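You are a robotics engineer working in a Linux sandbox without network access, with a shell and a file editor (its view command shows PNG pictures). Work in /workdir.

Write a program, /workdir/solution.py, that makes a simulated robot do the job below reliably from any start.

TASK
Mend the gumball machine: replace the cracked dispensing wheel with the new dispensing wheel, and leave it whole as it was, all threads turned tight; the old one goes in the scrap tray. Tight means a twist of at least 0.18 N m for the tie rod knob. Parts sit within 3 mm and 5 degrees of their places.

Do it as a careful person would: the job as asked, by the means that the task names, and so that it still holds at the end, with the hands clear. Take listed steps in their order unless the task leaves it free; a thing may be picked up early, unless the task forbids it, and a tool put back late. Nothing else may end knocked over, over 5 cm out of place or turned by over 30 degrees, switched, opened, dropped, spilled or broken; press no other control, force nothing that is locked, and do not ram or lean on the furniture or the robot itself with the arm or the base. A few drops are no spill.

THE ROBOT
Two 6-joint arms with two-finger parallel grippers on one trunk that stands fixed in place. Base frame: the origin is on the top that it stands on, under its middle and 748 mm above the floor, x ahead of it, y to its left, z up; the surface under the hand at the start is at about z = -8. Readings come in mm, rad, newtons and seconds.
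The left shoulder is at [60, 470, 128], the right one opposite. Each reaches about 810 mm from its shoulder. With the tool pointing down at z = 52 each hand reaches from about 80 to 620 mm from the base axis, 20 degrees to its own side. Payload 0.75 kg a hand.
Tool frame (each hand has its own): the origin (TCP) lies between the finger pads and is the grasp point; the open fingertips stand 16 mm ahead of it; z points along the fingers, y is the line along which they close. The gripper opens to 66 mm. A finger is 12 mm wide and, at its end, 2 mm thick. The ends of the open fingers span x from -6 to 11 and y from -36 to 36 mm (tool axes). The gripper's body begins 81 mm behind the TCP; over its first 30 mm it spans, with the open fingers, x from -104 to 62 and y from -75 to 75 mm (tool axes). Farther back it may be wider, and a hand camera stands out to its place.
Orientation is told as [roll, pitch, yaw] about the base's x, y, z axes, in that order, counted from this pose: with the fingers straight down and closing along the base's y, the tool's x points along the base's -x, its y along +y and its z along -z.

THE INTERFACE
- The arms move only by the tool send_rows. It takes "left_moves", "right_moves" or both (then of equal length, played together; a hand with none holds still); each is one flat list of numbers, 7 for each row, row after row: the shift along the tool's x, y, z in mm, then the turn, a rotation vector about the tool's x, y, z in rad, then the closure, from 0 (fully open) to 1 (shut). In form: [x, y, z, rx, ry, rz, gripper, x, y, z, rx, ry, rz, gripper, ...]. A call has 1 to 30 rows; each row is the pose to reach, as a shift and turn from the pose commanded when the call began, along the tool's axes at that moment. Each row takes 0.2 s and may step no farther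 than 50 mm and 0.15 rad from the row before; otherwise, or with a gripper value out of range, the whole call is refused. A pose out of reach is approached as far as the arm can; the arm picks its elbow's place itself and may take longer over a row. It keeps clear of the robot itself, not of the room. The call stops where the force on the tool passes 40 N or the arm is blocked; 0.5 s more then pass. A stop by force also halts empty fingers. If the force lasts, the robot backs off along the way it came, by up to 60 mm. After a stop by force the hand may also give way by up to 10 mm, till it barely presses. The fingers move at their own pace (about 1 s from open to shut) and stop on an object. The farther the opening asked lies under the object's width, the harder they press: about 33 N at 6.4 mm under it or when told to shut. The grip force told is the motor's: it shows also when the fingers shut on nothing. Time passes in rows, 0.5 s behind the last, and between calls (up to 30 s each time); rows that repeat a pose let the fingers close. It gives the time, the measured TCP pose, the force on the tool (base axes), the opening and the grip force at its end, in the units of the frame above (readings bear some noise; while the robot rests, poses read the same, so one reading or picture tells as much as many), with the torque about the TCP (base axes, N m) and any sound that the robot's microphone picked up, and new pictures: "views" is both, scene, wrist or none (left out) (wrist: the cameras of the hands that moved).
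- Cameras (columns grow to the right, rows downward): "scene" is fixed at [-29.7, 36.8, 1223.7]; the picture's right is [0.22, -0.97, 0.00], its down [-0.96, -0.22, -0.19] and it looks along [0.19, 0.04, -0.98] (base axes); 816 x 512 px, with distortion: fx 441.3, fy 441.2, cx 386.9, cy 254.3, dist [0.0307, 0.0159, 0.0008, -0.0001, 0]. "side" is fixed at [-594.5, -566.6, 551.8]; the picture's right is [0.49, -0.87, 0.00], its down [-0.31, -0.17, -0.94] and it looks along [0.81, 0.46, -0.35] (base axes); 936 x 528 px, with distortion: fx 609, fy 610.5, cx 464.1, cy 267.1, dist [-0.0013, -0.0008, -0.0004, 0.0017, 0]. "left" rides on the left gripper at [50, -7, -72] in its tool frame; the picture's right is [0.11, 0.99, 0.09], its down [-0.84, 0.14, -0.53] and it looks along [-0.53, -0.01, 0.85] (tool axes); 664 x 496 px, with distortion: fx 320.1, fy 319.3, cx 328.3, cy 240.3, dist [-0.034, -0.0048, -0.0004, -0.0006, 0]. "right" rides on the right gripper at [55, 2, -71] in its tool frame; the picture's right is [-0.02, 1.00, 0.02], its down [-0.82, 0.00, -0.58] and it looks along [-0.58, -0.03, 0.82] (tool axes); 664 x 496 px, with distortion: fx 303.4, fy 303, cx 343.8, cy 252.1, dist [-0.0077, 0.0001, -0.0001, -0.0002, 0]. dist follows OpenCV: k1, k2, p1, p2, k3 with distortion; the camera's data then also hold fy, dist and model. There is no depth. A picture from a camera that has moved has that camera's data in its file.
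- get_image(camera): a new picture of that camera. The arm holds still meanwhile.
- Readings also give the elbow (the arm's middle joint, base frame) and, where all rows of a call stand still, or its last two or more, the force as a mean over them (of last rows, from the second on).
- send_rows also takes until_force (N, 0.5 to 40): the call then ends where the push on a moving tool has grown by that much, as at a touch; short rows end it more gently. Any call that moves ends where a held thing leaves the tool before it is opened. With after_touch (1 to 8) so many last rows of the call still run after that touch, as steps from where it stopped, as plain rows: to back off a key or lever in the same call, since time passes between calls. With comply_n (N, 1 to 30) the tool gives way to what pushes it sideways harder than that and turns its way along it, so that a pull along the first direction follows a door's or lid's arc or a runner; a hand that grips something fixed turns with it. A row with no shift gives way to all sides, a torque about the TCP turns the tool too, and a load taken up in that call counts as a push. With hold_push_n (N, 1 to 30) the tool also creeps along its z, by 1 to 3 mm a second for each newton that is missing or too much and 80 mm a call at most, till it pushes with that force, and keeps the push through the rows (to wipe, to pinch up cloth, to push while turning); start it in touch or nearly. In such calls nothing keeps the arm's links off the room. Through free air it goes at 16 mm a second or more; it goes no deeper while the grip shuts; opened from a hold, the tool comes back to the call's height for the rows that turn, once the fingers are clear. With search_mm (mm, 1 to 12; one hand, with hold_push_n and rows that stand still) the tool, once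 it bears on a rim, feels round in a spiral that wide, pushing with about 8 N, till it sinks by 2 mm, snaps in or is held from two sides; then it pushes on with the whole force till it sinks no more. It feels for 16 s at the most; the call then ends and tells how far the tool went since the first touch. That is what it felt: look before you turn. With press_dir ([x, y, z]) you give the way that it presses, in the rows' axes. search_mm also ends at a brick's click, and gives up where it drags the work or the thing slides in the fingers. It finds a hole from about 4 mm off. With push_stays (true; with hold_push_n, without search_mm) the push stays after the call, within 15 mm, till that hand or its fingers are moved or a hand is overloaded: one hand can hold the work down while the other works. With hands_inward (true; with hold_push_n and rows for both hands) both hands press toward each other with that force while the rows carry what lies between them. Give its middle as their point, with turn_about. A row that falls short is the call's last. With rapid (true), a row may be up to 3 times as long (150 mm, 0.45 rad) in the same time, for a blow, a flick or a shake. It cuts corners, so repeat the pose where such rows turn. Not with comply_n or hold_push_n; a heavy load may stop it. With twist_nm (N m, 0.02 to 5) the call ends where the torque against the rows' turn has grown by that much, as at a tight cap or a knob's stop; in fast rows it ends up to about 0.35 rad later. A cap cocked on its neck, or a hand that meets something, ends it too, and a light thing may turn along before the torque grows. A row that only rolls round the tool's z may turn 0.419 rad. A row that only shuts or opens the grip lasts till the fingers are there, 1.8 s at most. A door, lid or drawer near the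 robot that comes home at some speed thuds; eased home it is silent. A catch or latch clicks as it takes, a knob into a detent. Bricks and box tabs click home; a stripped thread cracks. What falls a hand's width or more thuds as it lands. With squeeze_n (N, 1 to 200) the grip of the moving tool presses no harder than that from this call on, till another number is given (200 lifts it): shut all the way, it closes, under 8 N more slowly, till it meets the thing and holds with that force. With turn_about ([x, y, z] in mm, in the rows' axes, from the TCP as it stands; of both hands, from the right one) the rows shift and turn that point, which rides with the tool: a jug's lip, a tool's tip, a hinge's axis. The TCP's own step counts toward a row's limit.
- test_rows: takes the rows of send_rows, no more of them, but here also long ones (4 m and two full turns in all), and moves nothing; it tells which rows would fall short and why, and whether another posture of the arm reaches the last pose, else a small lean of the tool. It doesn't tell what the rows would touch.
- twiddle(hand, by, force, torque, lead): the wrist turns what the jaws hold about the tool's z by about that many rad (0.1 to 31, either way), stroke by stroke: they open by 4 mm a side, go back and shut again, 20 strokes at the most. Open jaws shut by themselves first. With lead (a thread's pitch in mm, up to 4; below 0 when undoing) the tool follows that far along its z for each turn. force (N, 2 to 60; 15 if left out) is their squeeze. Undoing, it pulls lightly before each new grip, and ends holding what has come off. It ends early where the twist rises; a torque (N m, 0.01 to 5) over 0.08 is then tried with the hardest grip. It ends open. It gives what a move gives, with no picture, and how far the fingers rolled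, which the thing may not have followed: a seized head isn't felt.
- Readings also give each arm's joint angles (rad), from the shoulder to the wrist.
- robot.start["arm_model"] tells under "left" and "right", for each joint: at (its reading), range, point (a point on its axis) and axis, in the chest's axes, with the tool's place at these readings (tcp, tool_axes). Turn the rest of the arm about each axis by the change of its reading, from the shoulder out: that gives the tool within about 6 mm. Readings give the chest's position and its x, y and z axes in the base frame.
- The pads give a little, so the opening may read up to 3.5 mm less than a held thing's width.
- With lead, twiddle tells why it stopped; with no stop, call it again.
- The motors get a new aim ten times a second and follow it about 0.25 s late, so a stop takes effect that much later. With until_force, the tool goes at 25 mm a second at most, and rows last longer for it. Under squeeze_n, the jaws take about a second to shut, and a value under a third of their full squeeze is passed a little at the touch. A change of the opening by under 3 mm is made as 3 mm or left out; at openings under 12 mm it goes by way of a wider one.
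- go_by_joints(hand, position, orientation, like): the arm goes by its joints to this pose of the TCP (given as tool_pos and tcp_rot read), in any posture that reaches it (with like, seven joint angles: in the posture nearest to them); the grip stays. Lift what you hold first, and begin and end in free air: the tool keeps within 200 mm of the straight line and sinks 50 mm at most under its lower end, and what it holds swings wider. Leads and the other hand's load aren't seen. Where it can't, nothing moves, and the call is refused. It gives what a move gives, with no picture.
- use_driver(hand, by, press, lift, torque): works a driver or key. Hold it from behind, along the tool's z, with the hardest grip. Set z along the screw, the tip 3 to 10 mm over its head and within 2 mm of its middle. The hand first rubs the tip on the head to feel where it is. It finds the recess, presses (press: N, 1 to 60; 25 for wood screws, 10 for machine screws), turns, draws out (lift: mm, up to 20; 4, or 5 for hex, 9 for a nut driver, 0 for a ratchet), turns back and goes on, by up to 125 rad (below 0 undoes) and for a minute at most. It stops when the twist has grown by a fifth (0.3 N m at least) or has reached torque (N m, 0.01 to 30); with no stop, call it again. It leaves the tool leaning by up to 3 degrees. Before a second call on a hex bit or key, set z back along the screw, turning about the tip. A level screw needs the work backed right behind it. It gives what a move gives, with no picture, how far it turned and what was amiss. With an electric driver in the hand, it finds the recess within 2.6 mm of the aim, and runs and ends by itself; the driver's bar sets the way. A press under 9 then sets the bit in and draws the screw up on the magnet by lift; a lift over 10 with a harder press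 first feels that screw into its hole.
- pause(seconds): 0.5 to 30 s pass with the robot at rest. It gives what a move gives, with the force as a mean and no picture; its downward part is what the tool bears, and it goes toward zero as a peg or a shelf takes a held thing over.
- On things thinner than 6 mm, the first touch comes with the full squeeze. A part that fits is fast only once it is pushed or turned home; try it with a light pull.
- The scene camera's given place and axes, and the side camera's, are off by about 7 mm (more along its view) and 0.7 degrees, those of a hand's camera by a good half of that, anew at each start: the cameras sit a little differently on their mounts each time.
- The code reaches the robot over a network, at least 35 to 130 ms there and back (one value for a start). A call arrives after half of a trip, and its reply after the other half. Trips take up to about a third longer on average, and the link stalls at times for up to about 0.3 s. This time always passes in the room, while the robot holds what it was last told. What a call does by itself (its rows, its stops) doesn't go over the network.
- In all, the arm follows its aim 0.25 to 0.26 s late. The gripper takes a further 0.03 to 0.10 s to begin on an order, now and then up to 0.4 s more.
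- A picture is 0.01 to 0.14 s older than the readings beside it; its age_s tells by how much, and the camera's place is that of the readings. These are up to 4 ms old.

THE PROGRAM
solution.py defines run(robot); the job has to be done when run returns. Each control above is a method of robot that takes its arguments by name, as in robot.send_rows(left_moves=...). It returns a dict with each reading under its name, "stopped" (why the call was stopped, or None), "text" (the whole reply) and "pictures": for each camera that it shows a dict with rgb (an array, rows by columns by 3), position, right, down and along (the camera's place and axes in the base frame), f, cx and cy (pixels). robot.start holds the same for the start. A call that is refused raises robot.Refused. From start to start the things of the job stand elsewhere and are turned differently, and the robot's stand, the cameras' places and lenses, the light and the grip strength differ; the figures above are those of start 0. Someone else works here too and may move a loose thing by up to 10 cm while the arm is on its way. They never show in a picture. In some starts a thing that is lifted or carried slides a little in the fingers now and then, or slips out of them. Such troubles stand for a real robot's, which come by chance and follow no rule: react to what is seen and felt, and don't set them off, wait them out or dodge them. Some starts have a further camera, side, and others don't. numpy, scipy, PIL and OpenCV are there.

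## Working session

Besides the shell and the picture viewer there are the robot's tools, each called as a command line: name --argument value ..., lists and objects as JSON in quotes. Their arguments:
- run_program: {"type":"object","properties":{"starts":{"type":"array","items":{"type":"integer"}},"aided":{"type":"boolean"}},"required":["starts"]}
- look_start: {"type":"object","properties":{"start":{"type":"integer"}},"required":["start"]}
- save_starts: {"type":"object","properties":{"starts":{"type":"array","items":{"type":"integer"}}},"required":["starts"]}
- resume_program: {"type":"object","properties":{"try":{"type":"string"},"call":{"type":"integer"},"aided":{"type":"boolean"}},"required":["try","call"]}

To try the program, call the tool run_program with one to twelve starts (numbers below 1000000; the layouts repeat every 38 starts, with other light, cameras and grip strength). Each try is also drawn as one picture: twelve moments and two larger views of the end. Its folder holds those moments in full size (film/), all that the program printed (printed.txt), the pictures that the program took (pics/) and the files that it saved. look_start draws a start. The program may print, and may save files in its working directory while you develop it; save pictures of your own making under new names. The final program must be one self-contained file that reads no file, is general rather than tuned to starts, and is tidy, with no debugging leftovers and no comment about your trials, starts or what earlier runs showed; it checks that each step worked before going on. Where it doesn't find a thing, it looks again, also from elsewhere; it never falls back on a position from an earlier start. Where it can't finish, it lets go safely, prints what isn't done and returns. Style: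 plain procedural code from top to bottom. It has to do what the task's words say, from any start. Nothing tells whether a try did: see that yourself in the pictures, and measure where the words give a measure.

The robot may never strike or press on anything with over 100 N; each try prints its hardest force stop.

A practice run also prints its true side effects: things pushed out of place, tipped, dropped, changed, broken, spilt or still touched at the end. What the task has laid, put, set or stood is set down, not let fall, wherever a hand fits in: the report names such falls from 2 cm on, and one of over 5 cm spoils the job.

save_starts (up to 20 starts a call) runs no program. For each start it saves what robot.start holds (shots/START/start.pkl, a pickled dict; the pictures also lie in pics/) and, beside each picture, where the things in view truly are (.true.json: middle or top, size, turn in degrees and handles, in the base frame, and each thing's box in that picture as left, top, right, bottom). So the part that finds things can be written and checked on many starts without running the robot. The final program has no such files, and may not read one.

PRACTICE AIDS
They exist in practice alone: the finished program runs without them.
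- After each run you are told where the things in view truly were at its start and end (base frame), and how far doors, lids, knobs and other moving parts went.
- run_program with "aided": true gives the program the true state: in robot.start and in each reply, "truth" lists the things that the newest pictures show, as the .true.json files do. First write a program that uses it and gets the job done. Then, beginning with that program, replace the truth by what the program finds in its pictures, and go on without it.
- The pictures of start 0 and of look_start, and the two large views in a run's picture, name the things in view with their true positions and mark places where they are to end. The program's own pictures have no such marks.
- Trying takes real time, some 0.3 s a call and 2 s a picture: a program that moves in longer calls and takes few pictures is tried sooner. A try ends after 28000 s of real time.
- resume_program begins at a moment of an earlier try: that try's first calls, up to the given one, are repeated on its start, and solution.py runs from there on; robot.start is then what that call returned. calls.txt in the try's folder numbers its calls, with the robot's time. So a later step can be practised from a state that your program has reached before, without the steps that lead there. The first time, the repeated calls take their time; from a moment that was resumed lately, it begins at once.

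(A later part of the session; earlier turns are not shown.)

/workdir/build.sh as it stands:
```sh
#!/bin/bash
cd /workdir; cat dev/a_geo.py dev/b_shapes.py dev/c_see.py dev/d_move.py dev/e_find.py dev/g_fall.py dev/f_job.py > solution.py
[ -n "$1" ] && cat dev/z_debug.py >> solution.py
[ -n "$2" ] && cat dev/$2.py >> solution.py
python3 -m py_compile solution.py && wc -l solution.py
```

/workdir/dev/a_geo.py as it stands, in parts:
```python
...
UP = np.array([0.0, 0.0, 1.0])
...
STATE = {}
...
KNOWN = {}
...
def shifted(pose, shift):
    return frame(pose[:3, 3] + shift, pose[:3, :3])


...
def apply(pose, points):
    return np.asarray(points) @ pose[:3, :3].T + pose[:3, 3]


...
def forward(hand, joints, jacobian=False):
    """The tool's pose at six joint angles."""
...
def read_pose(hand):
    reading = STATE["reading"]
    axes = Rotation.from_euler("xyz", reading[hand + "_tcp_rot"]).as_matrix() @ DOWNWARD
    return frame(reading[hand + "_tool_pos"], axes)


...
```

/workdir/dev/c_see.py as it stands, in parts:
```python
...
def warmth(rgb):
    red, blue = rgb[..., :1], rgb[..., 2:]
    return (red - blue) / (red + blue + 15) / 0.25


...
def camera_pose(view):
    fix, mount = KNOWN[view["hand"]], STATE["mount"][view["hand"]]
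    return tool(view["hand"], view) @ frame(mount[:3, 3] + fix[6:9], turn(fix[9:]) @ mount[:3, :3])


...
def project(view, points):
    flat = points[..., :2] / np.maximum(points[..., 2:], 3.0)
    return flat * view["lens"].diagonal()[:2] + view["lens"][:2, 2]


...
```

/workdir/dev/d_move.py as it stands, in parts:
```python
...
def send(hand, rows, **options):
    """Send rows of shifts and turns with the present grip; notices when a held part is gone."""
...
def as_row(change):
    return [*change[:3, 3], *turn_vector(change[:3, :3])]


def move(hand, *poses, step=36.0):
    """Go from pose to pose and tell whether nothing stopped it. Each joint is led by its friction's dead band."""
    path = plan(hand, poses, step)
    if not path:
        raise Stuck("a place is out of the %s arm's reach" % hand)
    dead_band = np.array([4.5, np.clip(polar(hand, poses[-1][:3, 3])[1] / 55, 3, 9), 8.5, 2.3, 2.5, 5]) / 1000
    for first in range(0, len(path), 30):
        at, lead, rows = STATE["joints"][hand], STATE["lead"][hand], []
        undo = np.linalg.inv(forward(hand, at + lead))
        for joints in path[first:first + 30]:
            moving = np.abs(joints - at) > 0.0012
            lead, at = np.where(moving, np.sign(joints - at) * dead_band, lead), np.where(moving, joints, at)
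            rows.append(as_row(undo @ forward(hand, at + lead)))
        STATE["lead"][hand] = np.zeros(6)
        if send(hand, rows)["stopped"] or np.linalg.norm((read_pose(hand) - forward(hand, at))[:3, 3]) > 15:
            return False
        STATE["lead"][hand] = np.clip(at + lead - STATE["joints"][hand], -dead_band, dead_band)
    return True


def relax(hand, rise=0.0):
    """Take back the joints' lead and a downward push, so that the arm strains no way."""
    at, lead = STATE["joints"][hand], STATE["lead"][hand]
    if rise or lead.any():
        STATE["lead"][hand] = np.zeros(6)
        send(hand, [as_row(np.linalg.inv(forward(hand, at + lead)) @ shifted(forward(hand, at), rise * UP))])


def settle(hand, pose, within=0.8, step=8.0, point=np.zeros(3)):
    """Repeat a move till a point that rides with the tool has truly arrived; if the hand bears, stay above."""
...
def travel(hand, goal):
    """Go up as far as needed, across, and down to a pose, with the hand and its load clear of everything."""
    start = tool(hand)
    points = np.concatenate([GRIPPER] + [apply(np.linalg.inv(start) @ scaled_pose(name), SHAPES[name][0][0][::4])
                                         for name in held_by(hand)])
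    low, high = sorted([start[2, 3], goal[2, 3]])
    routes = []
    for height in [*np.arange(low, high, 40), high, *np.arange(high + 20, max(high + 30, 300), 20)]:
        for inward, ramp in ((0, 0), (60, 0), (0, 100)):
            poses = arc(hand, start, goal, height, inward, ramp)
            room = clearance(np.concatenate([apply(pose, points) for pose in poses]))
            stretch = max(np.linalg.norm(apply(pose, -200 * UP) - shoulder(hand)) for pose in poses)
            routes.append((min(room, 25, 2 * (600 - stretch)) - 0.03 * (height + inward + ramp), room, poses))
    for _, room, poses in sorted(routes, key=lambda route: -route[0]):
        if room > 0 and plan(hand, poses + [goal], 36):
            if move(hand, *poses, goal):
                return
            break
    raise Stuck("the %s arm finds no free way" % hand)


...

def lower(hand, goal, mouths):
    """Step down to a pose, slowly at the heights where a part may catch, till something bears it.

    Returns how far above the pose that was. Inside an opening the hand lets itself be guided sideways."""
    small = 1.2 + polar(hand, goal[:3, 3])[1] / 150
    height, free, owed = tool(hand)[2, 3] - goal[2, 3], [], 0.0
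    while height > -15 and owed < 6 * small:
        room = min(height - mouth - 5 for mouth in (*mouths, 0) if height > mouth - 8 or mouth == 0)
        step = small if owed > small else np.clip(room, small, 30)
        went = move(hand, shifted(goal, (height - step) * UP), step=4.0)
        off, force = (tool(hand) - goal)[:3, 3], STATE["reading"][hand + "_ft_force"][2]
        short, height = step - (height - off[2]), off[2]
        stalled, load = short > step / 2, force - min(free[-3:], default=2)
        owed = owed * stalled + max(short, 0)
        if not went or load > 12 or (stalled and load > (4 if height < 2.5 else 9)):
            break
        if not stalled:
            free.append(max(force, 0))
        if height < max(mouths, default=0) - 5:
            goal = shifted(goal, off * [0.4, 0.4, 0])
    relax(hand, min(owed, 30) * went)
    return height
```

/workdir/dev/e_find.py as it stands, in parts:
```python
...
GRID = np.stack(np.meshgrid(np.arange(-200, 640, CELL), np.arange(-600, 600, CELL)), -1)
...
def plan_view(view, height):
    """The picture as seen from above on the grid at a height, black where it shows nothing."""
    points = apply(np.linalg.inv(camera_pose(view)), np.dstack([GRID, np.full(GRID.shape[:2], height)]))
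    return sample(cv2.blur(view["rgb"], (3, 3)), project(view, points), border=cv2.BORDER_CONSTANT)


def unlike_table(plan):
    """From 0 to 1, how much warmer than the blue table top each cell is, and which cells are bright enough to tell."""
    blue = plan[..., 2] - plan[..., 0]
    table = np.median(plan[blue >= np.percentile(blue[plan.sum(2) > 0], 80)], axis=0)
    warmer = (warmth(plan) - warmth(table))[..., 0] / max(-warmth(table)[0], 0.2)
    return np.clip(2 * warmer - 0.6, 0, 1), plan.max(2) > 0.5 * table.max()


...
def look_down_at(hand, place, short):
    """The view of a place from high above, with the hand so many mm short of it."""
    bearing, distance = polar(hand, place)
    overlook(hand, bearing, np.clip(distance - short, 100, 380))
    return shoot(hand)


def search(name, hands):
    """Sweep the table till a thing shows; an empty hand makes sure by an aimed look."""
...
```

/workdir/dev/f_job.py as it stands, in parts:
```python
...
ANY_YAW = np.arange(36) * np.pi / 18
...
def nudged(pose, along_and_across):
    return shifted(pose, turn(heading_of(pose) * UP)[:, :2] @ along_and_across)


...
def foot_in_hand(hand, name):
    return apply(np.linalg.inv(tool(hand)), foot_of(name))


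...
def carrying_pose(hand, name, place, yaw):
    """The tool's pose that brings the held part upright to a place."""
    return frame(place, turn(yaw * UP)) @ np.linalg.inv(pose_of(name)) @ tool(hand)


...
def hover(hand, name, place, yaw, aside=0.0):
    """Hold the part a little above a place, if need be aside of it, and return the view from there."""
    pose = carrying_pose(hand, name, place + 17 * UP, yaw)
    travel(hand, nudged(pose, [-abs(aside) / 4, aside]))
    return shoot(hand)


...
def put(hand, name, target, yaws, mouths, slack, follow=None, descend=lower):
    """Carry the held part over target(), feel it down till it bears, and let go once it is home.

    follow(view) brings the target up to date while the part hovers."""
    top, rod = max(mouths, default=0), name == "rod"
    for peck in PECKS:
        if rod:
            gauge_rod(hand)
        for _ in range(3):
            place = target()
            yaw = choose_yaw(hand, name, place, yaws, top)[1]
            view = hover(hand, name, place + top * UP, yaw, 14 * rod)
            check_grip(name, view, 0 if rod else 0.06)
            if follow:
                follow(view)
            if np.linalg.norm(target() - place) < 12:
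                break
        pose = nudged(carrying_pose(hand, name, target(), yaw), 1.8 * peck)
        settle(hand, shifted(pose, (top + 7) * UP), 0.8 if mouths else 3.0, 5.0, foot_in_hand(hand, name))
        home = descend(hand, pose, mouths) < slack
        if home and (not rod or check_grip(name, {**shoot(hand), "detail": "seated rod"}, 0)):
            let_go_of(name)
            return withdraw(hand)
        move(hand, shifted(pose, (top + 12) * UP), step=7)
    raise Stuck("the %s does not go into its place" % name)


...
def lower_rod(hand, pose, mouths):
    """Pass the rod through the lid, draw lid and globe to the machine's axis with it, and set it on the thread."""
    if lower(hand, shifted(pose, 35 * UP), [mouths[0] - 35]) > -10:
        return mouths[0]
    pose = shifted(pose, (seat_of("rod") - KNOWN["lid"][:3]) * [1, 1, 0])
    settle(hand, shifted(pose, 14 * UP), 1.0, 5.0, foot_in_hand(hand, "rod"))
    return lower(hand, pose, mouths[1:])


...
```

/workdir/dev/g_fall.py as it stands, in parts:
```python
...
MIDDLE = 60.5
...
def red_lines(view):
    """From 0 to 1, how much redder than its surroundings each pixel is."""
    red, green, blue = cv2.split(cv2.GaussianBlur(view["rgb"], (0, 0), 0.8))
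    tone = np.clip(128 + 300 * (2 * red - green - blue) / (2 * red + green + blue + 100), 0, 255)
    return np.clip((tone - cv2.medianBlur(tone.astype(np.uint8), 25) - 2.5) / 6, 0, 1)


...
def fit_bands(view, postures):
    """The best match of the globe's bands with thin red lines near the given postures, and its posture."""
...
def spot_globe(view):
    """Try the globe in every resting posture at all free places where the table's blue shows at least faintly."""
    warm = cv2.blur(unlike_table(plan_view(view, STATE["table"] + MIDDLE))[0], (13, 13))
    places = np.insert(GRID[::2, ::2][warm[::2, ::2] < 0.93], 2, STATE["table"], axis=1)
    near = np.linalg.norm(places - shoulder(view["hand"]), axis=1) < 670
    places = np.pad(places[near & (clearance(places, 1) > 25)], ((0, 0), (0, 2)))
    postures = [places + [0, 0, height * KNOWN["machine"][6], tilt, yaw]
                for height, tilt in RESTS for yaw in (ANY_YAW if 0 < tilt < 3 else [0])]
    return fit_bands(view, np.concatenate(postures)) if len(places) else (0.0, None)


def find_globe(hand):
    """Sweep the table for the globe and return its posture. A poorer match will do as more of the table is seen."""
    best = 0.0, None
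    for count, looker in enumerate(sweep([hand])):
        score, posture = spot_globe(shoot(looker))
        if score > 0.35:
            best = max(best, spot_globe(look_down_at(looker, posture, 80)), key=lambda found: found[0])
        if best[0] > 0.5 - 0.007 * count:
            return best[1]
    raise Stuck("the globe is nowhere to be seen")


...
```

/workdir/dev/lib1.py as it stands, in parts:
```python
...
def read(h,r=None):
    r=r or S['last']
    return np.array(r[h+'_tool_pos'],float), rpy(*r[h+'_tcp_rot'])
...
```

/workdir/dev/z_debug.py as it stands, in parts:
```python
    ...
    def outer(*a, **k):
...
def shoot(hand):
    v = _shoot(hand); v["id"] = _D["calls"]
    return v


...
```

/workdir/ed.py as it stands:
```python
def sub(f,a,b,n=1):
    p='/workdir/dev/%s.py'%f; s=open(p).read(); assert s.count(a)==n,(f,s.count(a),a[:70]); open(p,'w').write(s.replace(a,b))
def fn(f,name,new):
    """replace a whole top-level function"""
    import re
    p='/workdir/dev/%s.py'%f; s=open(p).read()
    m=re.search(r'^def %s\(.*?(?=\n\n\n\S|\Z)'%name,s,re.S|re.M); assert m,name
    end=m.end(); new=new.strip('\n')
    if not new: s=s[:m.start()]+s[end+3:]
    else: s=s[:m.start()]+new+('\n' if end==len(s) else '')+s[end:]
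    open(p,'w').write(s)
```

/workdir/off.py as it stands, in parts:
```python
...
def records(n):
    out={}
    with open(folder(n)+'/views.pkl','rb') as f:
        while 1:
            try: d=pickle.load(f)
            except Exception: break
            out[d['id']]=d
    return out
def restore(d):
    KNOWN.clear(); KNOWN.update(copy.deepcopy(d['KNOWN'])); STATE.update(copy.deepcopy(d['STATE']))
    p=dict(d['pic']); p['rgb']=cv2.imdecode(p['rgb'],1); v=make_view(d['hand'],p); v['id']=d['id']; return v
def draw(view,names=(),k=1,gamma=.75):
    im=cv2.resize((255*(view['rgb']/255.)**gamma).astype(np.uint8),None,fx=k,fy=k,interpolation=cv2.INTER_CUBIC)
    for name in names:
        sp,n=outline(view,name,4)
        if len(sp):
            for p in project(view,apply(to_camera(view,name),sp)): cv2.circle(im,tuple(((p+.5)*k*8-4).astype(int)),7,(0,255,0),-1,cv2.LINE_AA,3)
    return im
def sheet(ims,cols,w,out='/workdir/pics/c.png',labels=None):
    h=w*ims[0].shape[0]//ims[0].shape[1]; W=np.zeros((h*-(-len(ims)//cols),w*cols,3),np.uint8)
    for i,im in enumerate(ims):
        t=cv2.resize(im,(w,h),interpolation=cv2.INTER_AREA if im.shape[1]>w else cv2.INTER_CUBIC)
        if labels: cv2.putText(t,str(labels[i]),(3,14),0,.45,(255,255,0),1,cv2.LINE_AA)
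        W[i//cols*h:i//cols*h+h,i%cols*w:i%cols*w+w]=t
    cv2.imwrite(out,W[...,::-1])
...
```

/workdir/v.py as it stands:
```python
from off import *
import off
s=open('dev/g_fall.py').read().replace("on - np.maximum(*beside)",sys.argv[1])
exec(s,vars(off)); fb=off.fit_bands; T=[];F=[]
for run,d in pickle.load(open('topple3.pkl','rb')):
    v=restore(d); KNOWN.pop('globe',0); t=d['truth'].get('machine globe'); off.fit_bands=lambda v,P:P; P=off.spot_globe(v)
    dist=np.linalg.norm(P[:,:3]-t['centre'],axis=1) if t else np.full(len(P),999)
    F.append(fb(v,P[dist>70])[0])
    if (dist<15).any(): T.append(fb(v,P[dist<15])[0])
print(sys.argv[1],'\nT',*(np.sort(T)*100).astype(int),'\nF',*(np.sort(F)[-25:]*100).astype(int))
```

```bash
cd /workdir && tail -62 runs/030_start51/log.txt | head -31 | grep -v "^.*watch" | sed 's/  */ /g;s/ 1.00 1.00//' | cut -c1-190; grep CAL runs/030_start51/log.txt | sed 's/  */ /g'; grep fit_bands runs/030_start46/log.txt | head -9| sed 's/  */ /g'; python3 - <<'E'
from off import *
R=records('030_start51'); v=restore(R[432]); KNOWN.update(R[433]['KNOWN']); im=draw(v,['rod','lid'],2)
R=records('030_start46'); ids=[k for k in R if 'globe' not in R[k]['KNOWN'] and k>100]; print(ids)
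sheet([im]+[draw(restore(R[i]),k=2) for i in ids[:1]],2,780)
E
```

```text
 659.9 #421 take(left rod)
 659.9 #421 travel(left P[232.3 364.7 163.4] h-2.28 l1.20)
 667.1 #422 . l n30 P[231. 329.3 201.6] h-2.13 l1.13 F[-3.7, -1.6, -0.6] T[-0.02, -0.07, 0.03] gap 48.6 gf 0 
 669.4 #423 . l n8 P[232.6 364.3 162.5] h-2.28 l1.21 F[0.8, -0.3, 2.1] T[-0.01, 0.07, -0.01] gap 48.6 gf 0 
 669.4 #424 locate(rod v424 20 0.35) -> sight(0.91 n174) [202.6 329.7 136.3 | 1.7 0.0 -20.1 | 0.885] ERR [ 3.6 -2.3 0.1] yaw 135.0 tilt 2
 669.4 #424 settle(left P[220.6 351. 134.6] h-2.28 l1.20 2.00)
 671.3 #425 . l n5 P[220.6 350.2 132.9] h-2.28 l1.21 F[0.3, 0.5, 1.8] T[0.06, 0.11, -0.04] gap 48.6 gf 0 
 671.3 #425 settle(left P[209.6 338.1 128.6] h-2.28 l1.20 1.10 5.00)
 672.8 #426 . l n4 P[209.7 337.3 126.8] h-2.28 l1.21 F[3.3, 1.7, -0.9] T[0.02, 0.1, -0.03] gap 48.6 gf 0 
 674.1 #427 . l n1 P[209.3 336.8 127.2] h-2.28 l1.21 F[3.3, -0.1, 0.7] T[0.05, 0.09, -0.05] gap 26.2 gf 32 
 674.1 #427 take -> True 
 674.1 #427 lift(left rod)
 676.4 #428 . l n8 P[208.8 337.4 180.5] h-2.28 l1.20 F[-0.8, 0.1, -2.6] T[0.09, -0.1, -0.02] gap 26.2 gf 33 
 676.4 #428 into_machine(left rod)
 676.4 #428 put(left rod 2.00 )
 676.4 #428 gauge_rod(left)
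 676.4 #428 travel(left P[222.9 333.9 182.1] h-2.27 l1.23)
 677.7 #429 . l n3 P[222.8 333.6 183.7] h-2.26 l1.23 F[0.1, 0.1, 2.0] T[0.0, 0.07, 0.04] gap 26.2 gf 33 
 677.7 #430 locate(rod v430 20 0.45 ) -> sight(0.97 n168) [216.6 326.1 192.9 | 0.7 -0.6 -19.7 | 0.885] ERR [ 4.3 -2. 0.8] yaw 135.0 tilt 0
 677.7 #430 locate(rod v430 20 0.45 ) -> sight(0.97 n168) [216.5 326.1 192.7 | 0.7 -0.6 -19.7 | 0.885] ERR [ 4.2 -2.1 0.5] yaw 135.0 tilt 0
 677.7 #430 locate(rod v430 20 0.45 ) -> sight(0.95 n167) [216.4 326.0 192.4 | 0.3 -0.4 -19.7 | 0.885] ERR [ 3.9 -2.7 0.2] yaw 135.0 tilt 0
 677.7 #430 locate(rod v430 14 0.90 ) -> sight(1.00 n54) [216.6 326.1 192.9 | -0.0 -0.1 -19.7 | 0.885] ERR [ 3.7 -2.9 0.8] yaw 135.0 tilt 0
 677.7 #430 locate(stand v430 14 0.45) -> sight(0.92 n61) [203.3 333.1 -8.8 | 0.0 0.0 -0.1 | 0.885]
 677.7 #430 gauge_rod -> sight(0.92 n61) 
 677.7 #430 travel(left P[202. 39. 354.5] h-1.95 l1.23)
 682.4 #431 . l n17 P[204.9 37.8 346.3] h-1.96 l1.21 F[-2.5, 3.4, -3.2] T[-0.02, -0.02, -0.06] gap 26.2 gf 32 
 682.4 #432 locate(rod v432 20 0.45 ) -> sight(0.87 n157) [201.8 28.8 351.8 | 1.2 0.1 -2.1 | 0.885] ERR [-2.3 -3.7 -0.3] yaw 150.0 tilt 1
 682.4 #432 locate(rod v432 20 0.45 ) -> sight(0.85 n158) [201.8 28.7 351.5 | 1.2 0.1 -2.1 | 0.885] ERR [-2.3 -3.9 -0.6] yaw 150.0 tilt 1
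 682.4 #432 locate(rod v432 20 0.45 ) -> sight(0.82 n156) [201.9 28.6 351.3 | 1.2 0.1 -2.1 | 0.885] ERR [-2.2 -3.9 -0.9] yaw 150.0 tilt 1
 682.4 #433 locate(lid v432 20 0.45) -> sight(1.00 n30) [184.0 32.3 185.1 | 0.0 0.0 -1.8 | 0.885] ERR [-1. -2.7 -1.5] yaw -89.0 tilt 0
 59.4 #39 CAL left [ -0.26 -2.16 -3.91 -32.68 -24.28 -1.51 -0.62 4.81 4. -4.49 2.74 -3.32]
 59.4 #39 CAL right [ 10.99 2.87 2.07 -44.99 10.98 -31.77 -3.17 -1.08 0.04 -6.19 1.83 1.13]
 59.4 #39 CAL machine [184.3 32.4 -9.4 | 0.0 0.0 -1.8 | 0.885 1.00 1.00] lid [184.3 32.4 185.6 | 0.0 0.0 -1.8 | 0.885 1.00 1.00] ERR [-0.7 -2.6 -1. ] yaw -91.0 tilt 0
 295.6 #202 fit_bands v202 [290. 4. 36.06 2.13 1.24] 0.28 [265.0, 80.0, 40.0] 118
 299.9 #204 fit_bands v204 [ 31.5 -150. 42.02 1.34 4.86] 0.28 [265.0, 80.0, 40.0] 118
 305.4 #206 fit_bands v206 [496. -37. 44.57 1.22 4.03] 0.22 [265.0, 80.0, 40.0] 118
 312.5 #208 fit_bands v208 [170.5 104. 46.97 1.22 4.63] 0.32 [265.0, 80.0, 40.0] 118
 316.0 #210 fit_bands v210 [424. 43. 39.21 2.03 1.64] 0.35 [265.0, 80.0, 40.0] 118
 319.8 #212 fit_bands v212 [327.5 36.5 39.66 2.13 2.22] 0.29 [265.0, 80.0, 40.0] 118
 324.1 #214 fit_bands v214 [271.5 95. 39.81 2.13 4.85] 0.34 [265.0, 80.0, 40.0] 118
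 324.1 #215 fit_bands v215 [ 202.5 -191.5 42.62 1.28 1.7 ] 0.29 [265.0, 80.0, 40.0] 118
 329.8 #217 fit_bands v217 [ 214.5 -188.5 39.77 1.34 1.83] 0.44 [265.0, 80.0, 40.0] 118
[202, 204, 206, 208, 210, 212, 214, 215, 217, 219, 221, 223, 225, 227, 229, 231]
```

View /workdir/pics/c.png

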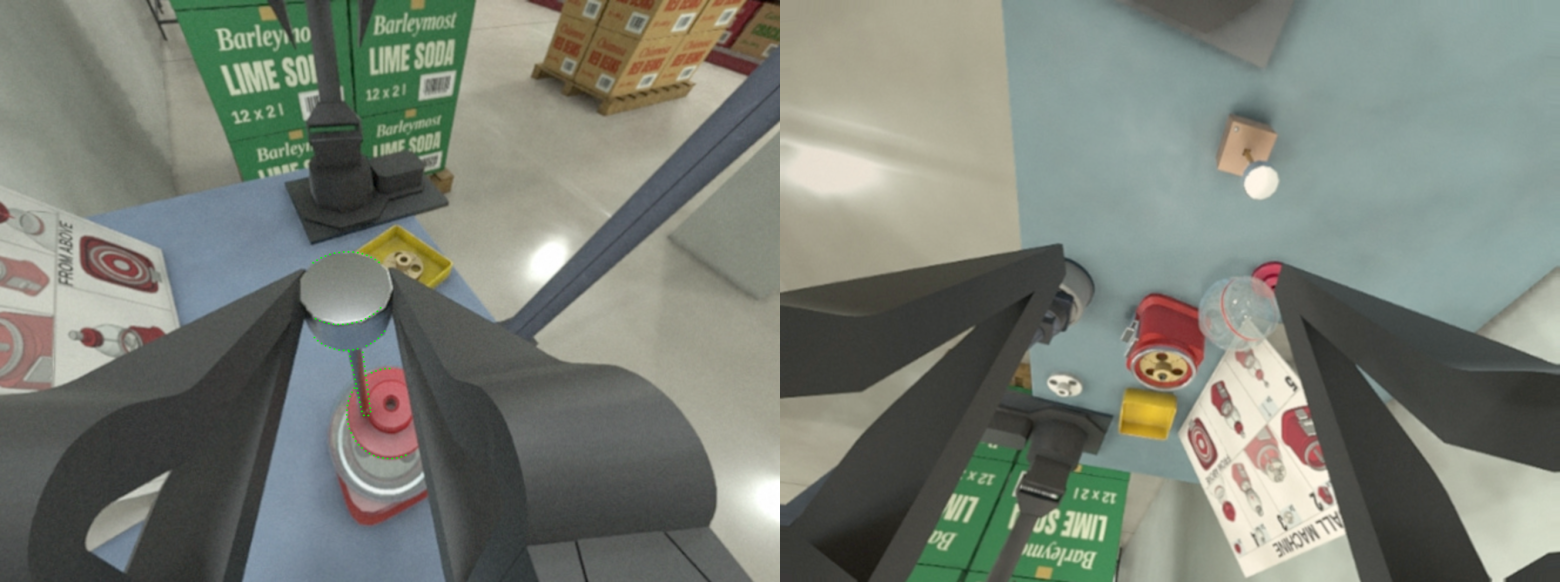

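```bash
cd /workdir && cat > sag.py <<'E'
import glob,re,numpy as np,sys
P=lambda l:np.array(re.search(r'P\[(.*?)\]',l).group(1).split(),float)
F=lambda l:np.array(re.search(r'F\[(.*?)\]',l).group(1).split(','),float)
Z=[];FF=[]
for f in sorted(sum((glob.glob('runs/%s_*/log.txt'%r) for r in sys.argv[1:]),[])):
    L=open(f).read().split('\n')
    for i,l in enumerate(L):
        if 'travel(' in l and re.search(r' l1\.[0-3]',l) and P(l)[2]>335:
            j=i+1
            while ' . ' in L[j+1]: j+=1
            if ' . ' in L[j]: Z.append((round((P(L[j])-P(l))[2],1),f[5:-8]))
        if 'lower_rod(' in l:
            j=i+2; fs=[]
            while ' . ' in L[j]: fs.append(F(L[j])[2]); j+=1
            FF.append((float(L[j].split('->')[1]) if '->' in L[j] else 0,f[5:-8].replace('_start',':'),F(L[i-1])[2] if ' . ' in L[i-1] else 0,fs[:7]))
print(sorted(float(z) for z,_ in Z))
for r,n,f0,fs in sorted(FF,key=lambda e:-max(e[3]))[:22]: print(n,r,f0,*fs)
print(len(FF))
E
python3 sag.py 024 025 030
```

```text
[-11.6, -10.8, -9.9, -9.5, -9.3, -9.3, -9.1, -9.1, -9.0, -8.8, -8.6, -8.5, -8.2, -8.2, -7.9, -7.7, -7.1, -6.9, -6.6, -6.6, -6.4, -6.1, -5.8, -5.8, -5.7, -4.8, -4.6, -4.5, -3.9, -3.5, -3.3, -0.1]
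030:51 53.77 2.7 5.1 7.0 8.7 10.4 11.7 9.5 21.8
025:30 -17.05 -2.1 0.8 2.7 3.2 1.8 1.6 2.7 1.7
030:41 -15.15 -2.8 2.1 2.9 1.1 0.9 1.7 1.8 2.3
030:56 -21.77 0.3 2.7 1.1 1.0 1.3 1.8 1.9 2.7
030:73 -18.92 -3.2 1.6 2.3 2.5 1.7 2.1 2.7 1.5
025:25 -20.95 0.6 2.0 2.2 2.2 1.5 2.6 1.7 1.8
025:5 -18.06 -2.0 2.3 0.2 2.3 2.1 0.8 2.6 1.5
030:61 -17.49 -1.9 1.3 1.0 1.1 1.5 0.8 1.3 2.6
025:3 -18.03 -2.7 1.4 1.8 1.5 0.9 2.5 2.1 2.0
030:39 -15.93 -2.9 2.0 2.5 0.5 1.6 1.1 1.8 2.1
030:64 -15.89 -3.4 2.1 1.9 2.5 2.3 2.0 1.4 0.2
025:16 -20.07 -1.7 1.9 2.4 2.1 1.3 1.3 1.2 0.7
025:29 -18.76 1.1 1.6 2.4 1.4 2.2 1.4 2.1 1.2
025:2 -19.88 -2.8 2.3 0.4 1.3 1.8 1.4 2.2 1.1
030:69 -18.49 0.9 1.1 1.7 2.3 1.8 2.2 2.1 2.2
025:17 -17.48 -4.0 -0.2 2.2 0.9 1.9 1.6 1.7 2.1
025:3 -21.52 0.8 -0.2 -0.9 2.1 0.8 2.0 1.0 1.1
17
```

```bash
cd /workdir && cat > p6.py <<'E'
from ed import *
sub('f_job','''        settle(hand, shifted(pose, (top + 7) * UP), 0.8 if mouths else 3.0, 5.0, foot_in_hand(hand, name))
''','''        for height, within in ((16, 3.0), (7, 0.8 if mouths else 3.0)):
            settle(hand, shifted(pose, (top + height) * UP), within, 5.0, foot_in_hand(hand, name))
''')
sub('f_job','''    pose = carrying_pose(hand, name, place + 17 * UP, yaw)
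    travel(hand, nudged(pose, [-abs(aside) / 4, aside]))
''','''    pose = nudged(carrying_pose(hand, name, place + 17 * UP, yaw), [-abs(aside) / 4, aside])
    travel(hand, pose)
    settle(hand, pose, 6.0)
''')
sub('f_job','[mouths[0] - 35])','[mouths[0] - 35], 5)')
sub('f_job','''        move(hand, shifted(pose, (top + 12) * UP), step=7)''','''        settle(hand, shifted(pose, (top + 15) * UP), 6.0, 7.0)''')
sub('d_move','def lower(hand, goal, mouths):','def lower(hand, goal, mouths, push=9):')
sub('d_move','goal[2, 3], [], 0.0','goal[2, 3], [2.0], 0.0')
sub('d_move','min(free[-3:], default=2)','min(free[-3:])')
sub('d_move','load > 12 or (stalled and load > (4 if height < 2.5 else 9))','load > push + 3 or (stalled and load > (4 if height < 2.5 else push))')
sub('d_move','''        if send(hand, rows)["stopped"] or np.linalg.norm((read_pose(hand) - forward(hand, at))[:3, 3]) > 15:
            return False
        STATE["lead"][hand] = np.clip(at + lead - STATE["joints"][hand], -dead_band, dead_band)
''','''        if send(hand, rows)["stopped"]:
            return False
        STATE["lead"][hand] = at + lead - STATE["joints"][hand]
        if np.linalg.norm((read_pose(hand) - forward(hand, at))[:3, 3]) > 20:
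            relax(hand)
            return False
        STATE["lead"][hand] = np.clip(STATE["lead"][hand], -dead_band, dead_band)
''')
sub('d_move','''        send(hand, [as_row(np.linalg.inv(forward(hand, at + lead)) @ shifted(forward(hand, at), rise * UP))])''','''        row = np.array(as_row(np.linalg.inv(forward(hand, at + lead)) @ shifted(forward(hand, at), rise * UP)))
        count = int(np.linalg.norm(row * np.repeat([1, 300], 3)) / 36) + 1
        send(hand, np.outer(np.arange(1, count + 1) / count, row))''')
sub('d_move','max(high + 30, 300)','max(high + 50, 300)')
E
python3 p6.py; cat > v2.py <<'E'
from off import *
R=records('030_start46'); ims=[]
for i in (202,204,206,208,210,212,214):
    v=restore(R[i]); c=np.array([265,80,40.]); warm=cv2.blur(unlike_table(plan_view(v, STATE["table"] + MIDDLE))[0], (13, 13))
    print(i,warm[np.linalg.norm(GRID-c[:2],axis=2)<5].mean(),fit_bands(v,np.array([np.r_[c,2.06,y] for y in ANY_YAW])))
    p=np.clip(project(v,apply(np.linalg.inv(camera_pose(v)),c)),90,[570,400]).astype(int)
    if i in(202,210,212,214): ims.append(np.vstack([a[p[1]-90:p[1]+90,p[0]-90:p[0]+90] for a in (draw(v),np.dstack([(255*red_lines(v)).astype(np.uint8)]*3))]))
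sheet(ims,4,260)
E
python3 v2.py; grep -n -A3 "travel" runs/025_start20/log.txt | tail -22 | sed 's/  */ /g' | cut -c1-200 | head -8
```

```text
202 0.9889549 (np.float64(0.16250268566390808), array([276.5 ,  76.5 ,  43.3 ,   2.02,   4.11]))
204 0.98391056 (np.float64(0.058777913230705865), array([268.5 ,  91.5 ,  40.  ,   1.99,   3.58]))
206 0.9684415 (np.float64(0.1257483258913503), array([261.5 ,  84.5 ,  40.  ,   2.04,   4.6 ]))
208 0.96179396 (np.float64(0.5808974493921382), array([263.  ,  81.  ,  36.1 ,   2.05,   4.51]))
210 0.98711824 (np.float64(0.282011808837733), array([264.  ,  84.  ,  36.55,   2.1 ,   4.64]))
212 0.9860737 (np.float64(0.16203154977293704), array([269.5 ,  91.  ,  41.5 ,   2.1 ,   4.83]))
214 0.7596976 (np.float64(0.18982576035795073), array([260.5 ,  87.5 ,  39.25,   2.1 ,   4.6 ]))
219- 220.8 #152 . l n30 P[178.5 70.4 267.7] h-1.75 l1.15 F[-1.7, 3.5, -2.3] T[0.04, -0.06, 0.0] gap 49.8 gf 0 
220- 222.2 #153 . l n4 P[184.5 60.1 279.6] h-1.77 l1.20 F[-2.3, 2.6, -1.4] T[0.02, -0.13, 0.0] gap 49.8 gf 0 
221- 222.2 #154 locate(lid v154 20 0.45) -> sight(0.96 n56) [172.9 17.3 200.8 | 0.0 0.0 4.7 | 0.927 1.00 1.00] ERR [-6.1 4.3 -0.2] yaw -85.0 tilt 0
--
234: 232.2 #159 travel(left P[233.2 329. 197.5] h-2.20 l1.20)
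235- 235.4 #160 . l n18 P[238. 330.4 394.9] h-2.20 l1.22 F[2.7, 0.2, 1.2] T[0.01, 0.04, 0.05] gap 27.7 gf 34 !! ['left hand out of reach, approached as far as the arm can: row 12 (row 12: joint 5 at i
236- 235.4 #160 put(left rod 8)
237- 235.4 #160 gauge_rod(left)
```

View /workdir/pics/c.png

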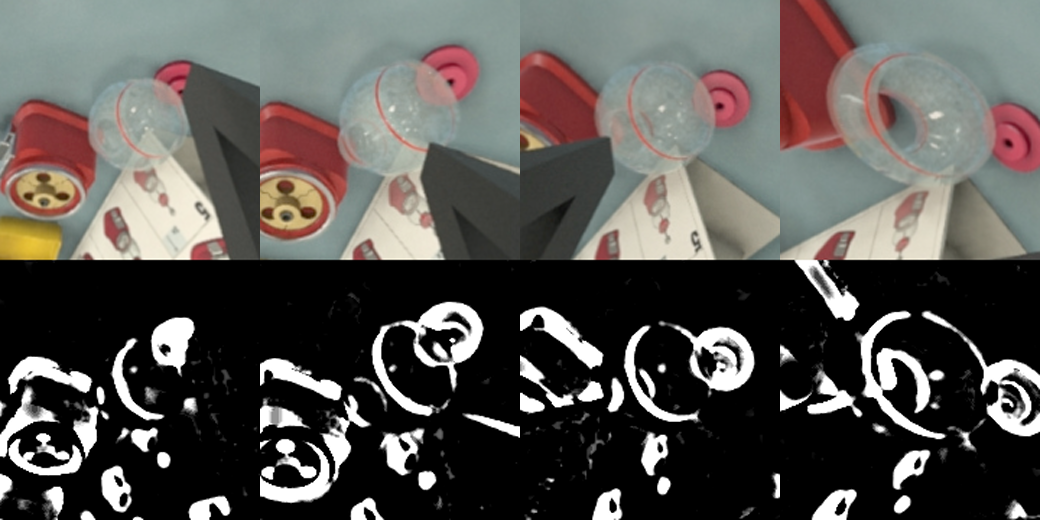

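```bash
cd /workdir && cat > p7.py <<'E'
from ed import *
sub('g_fall','''at all free places where the table's blue shows at least faintly."""
    warm = cv2.blur(unlike_table(plan_view(view, STATE["table"] + MIDDLE))[0], (13, 13))
    places = np.insert(GRID[::2, ::2][warm[::2, ::2] < 0.93], 2, STATE["table"], axis=1)
''','''at all free places that look pale and cool, as glass does."""
    plan = cv2.blur(plan_view(view, STATE["table"] + MIDDLE), (9, 9))[::2, ::2]
    glassy = (warmth(plan)[..., 0] < 0.25) & unlike_table(plan)[1]
    places = np.insert(GRID[::2, ::2][glassy], 2, STATE["table"], axis=1)
''')
sub('g_fall','''        score, posture = spot_globe(shoot(looker))
        if score > 0.35:
            best = max(best, spot_globe(look_down_at(looker, posture, 80)), key=lambda found: found[0])
        if best[0] > 0.5 - 0.007 * count:''','''        first = spot_globe(shoot(looker))
        if first[0] > 0.35:
            best = max(best, first, spot_globe(look_down_at(looker, first[1], 80)), key=lambda found: found[0])
        if best[0] > 0.51 - 0.005 * count:''')
E
python3 p7.py; python3 v.py "on - np.maximum(*beside)" > m1.txt & python3 mock.py 4 10 > m2.txt 2>&1; wait; cat m1.txt; grep -c rod m2.txt; grep -E "FAIL|Error" m2.txt | cut -c1-250; ./build.sh debug; cp -r dev bak/dev_031
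```

```text
on - np.maximum(*beside) 
T 23 23 26 29 31 35 44 44 45 45 50 51 51 52 53 54 55 57 58 59 59 62 63 64 66 67 67 68 68 69 71 72 73 73 78 79 79 82 82 83 83 84 86 87 88 
F 32 32 32 33 33 33 33 33 33 33 34 34 34 34 34 34 34 34 36 37 37 38 39 40 41
38
1735 solution.py
```

```bash
cd /workdir && ls && cat build.sh && wc -l dev/*.py
```

```text
__pycache__
an1.py
an2.py
an3.py
an4.py
bak
blob.py
build.sh
calset.py
crops.py
dev
ed.py
fin.py
fing.py
fl.sh
lg.sh
m1.txt
m2.txt
mach.py
mock.py
mont.py
off.py
old
p1.py
p2.py
p3.py
p4.py
p5.py
p6.py
p7.py
parts.py
pics
pm.py
resume.py
ring.py
rodset.py
rodv.py
runs
sag.py
sfm.py
shots
sl.sh
slips.py
solution.py
st.py
start0
summ.py
summ.txt
summ2.py
t1.py
t2.py
t3.py
t4.py
t5.py
t6.py
t7.py
t_ax.py
t_g.py
t_stand.py
tcal.py
topple.pkl
topple2.pkl
topple3.pkl
tr.py
v.py
v0.py
v2.py
vb.py
yaws.py
#!/bin/bash
cd /workdir; cat dev/a_geo.py dev/b_shapes.py dev/c_see.py dev/d_move.py dev/e_find.py dev/g_fall.py dev/f_job.py > solution.py
[ -n "$1" ] && cat dev/z_debug.py >> solution.py
[ -n "$2" ] && cat dev/$2.py >> solution.py
python3 -m py_compile solution.py && wc -l solution.py
   145 dev/a_geo.py
    80 dev/b_shapes.py
     6 dev/body.py
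   227 dev/c_see.py
   251 dev/d_move.py
    17 dev/drop.py
    24 dev/e1.py
    26 dev/e10.py
    22 dev/e11.py
    11 dev/e12.py
     9 dev/e13.py
    21 dev/e2.py
    19 dev/e3.py
    13 dev/e4.py
    13 dev/e5.py
    16 dev/e6.py
    10 dev/e7.py
    27 dev/e8.py
    22 dev/e9.py
   223 dev/e_find.py
   521 dev/f_job.py
   165 dev/g_fall.py
    23 dev/kin.py
    39 dev/lib0.py
    78 dev/lib1.py
    32 dev/lib2.py
     6 dev/model0.py
    38 dev/x1.py
    31 dev/x2.py
    31 dev/xr.py
   123 dev/z_debug.py
  2269 total
```

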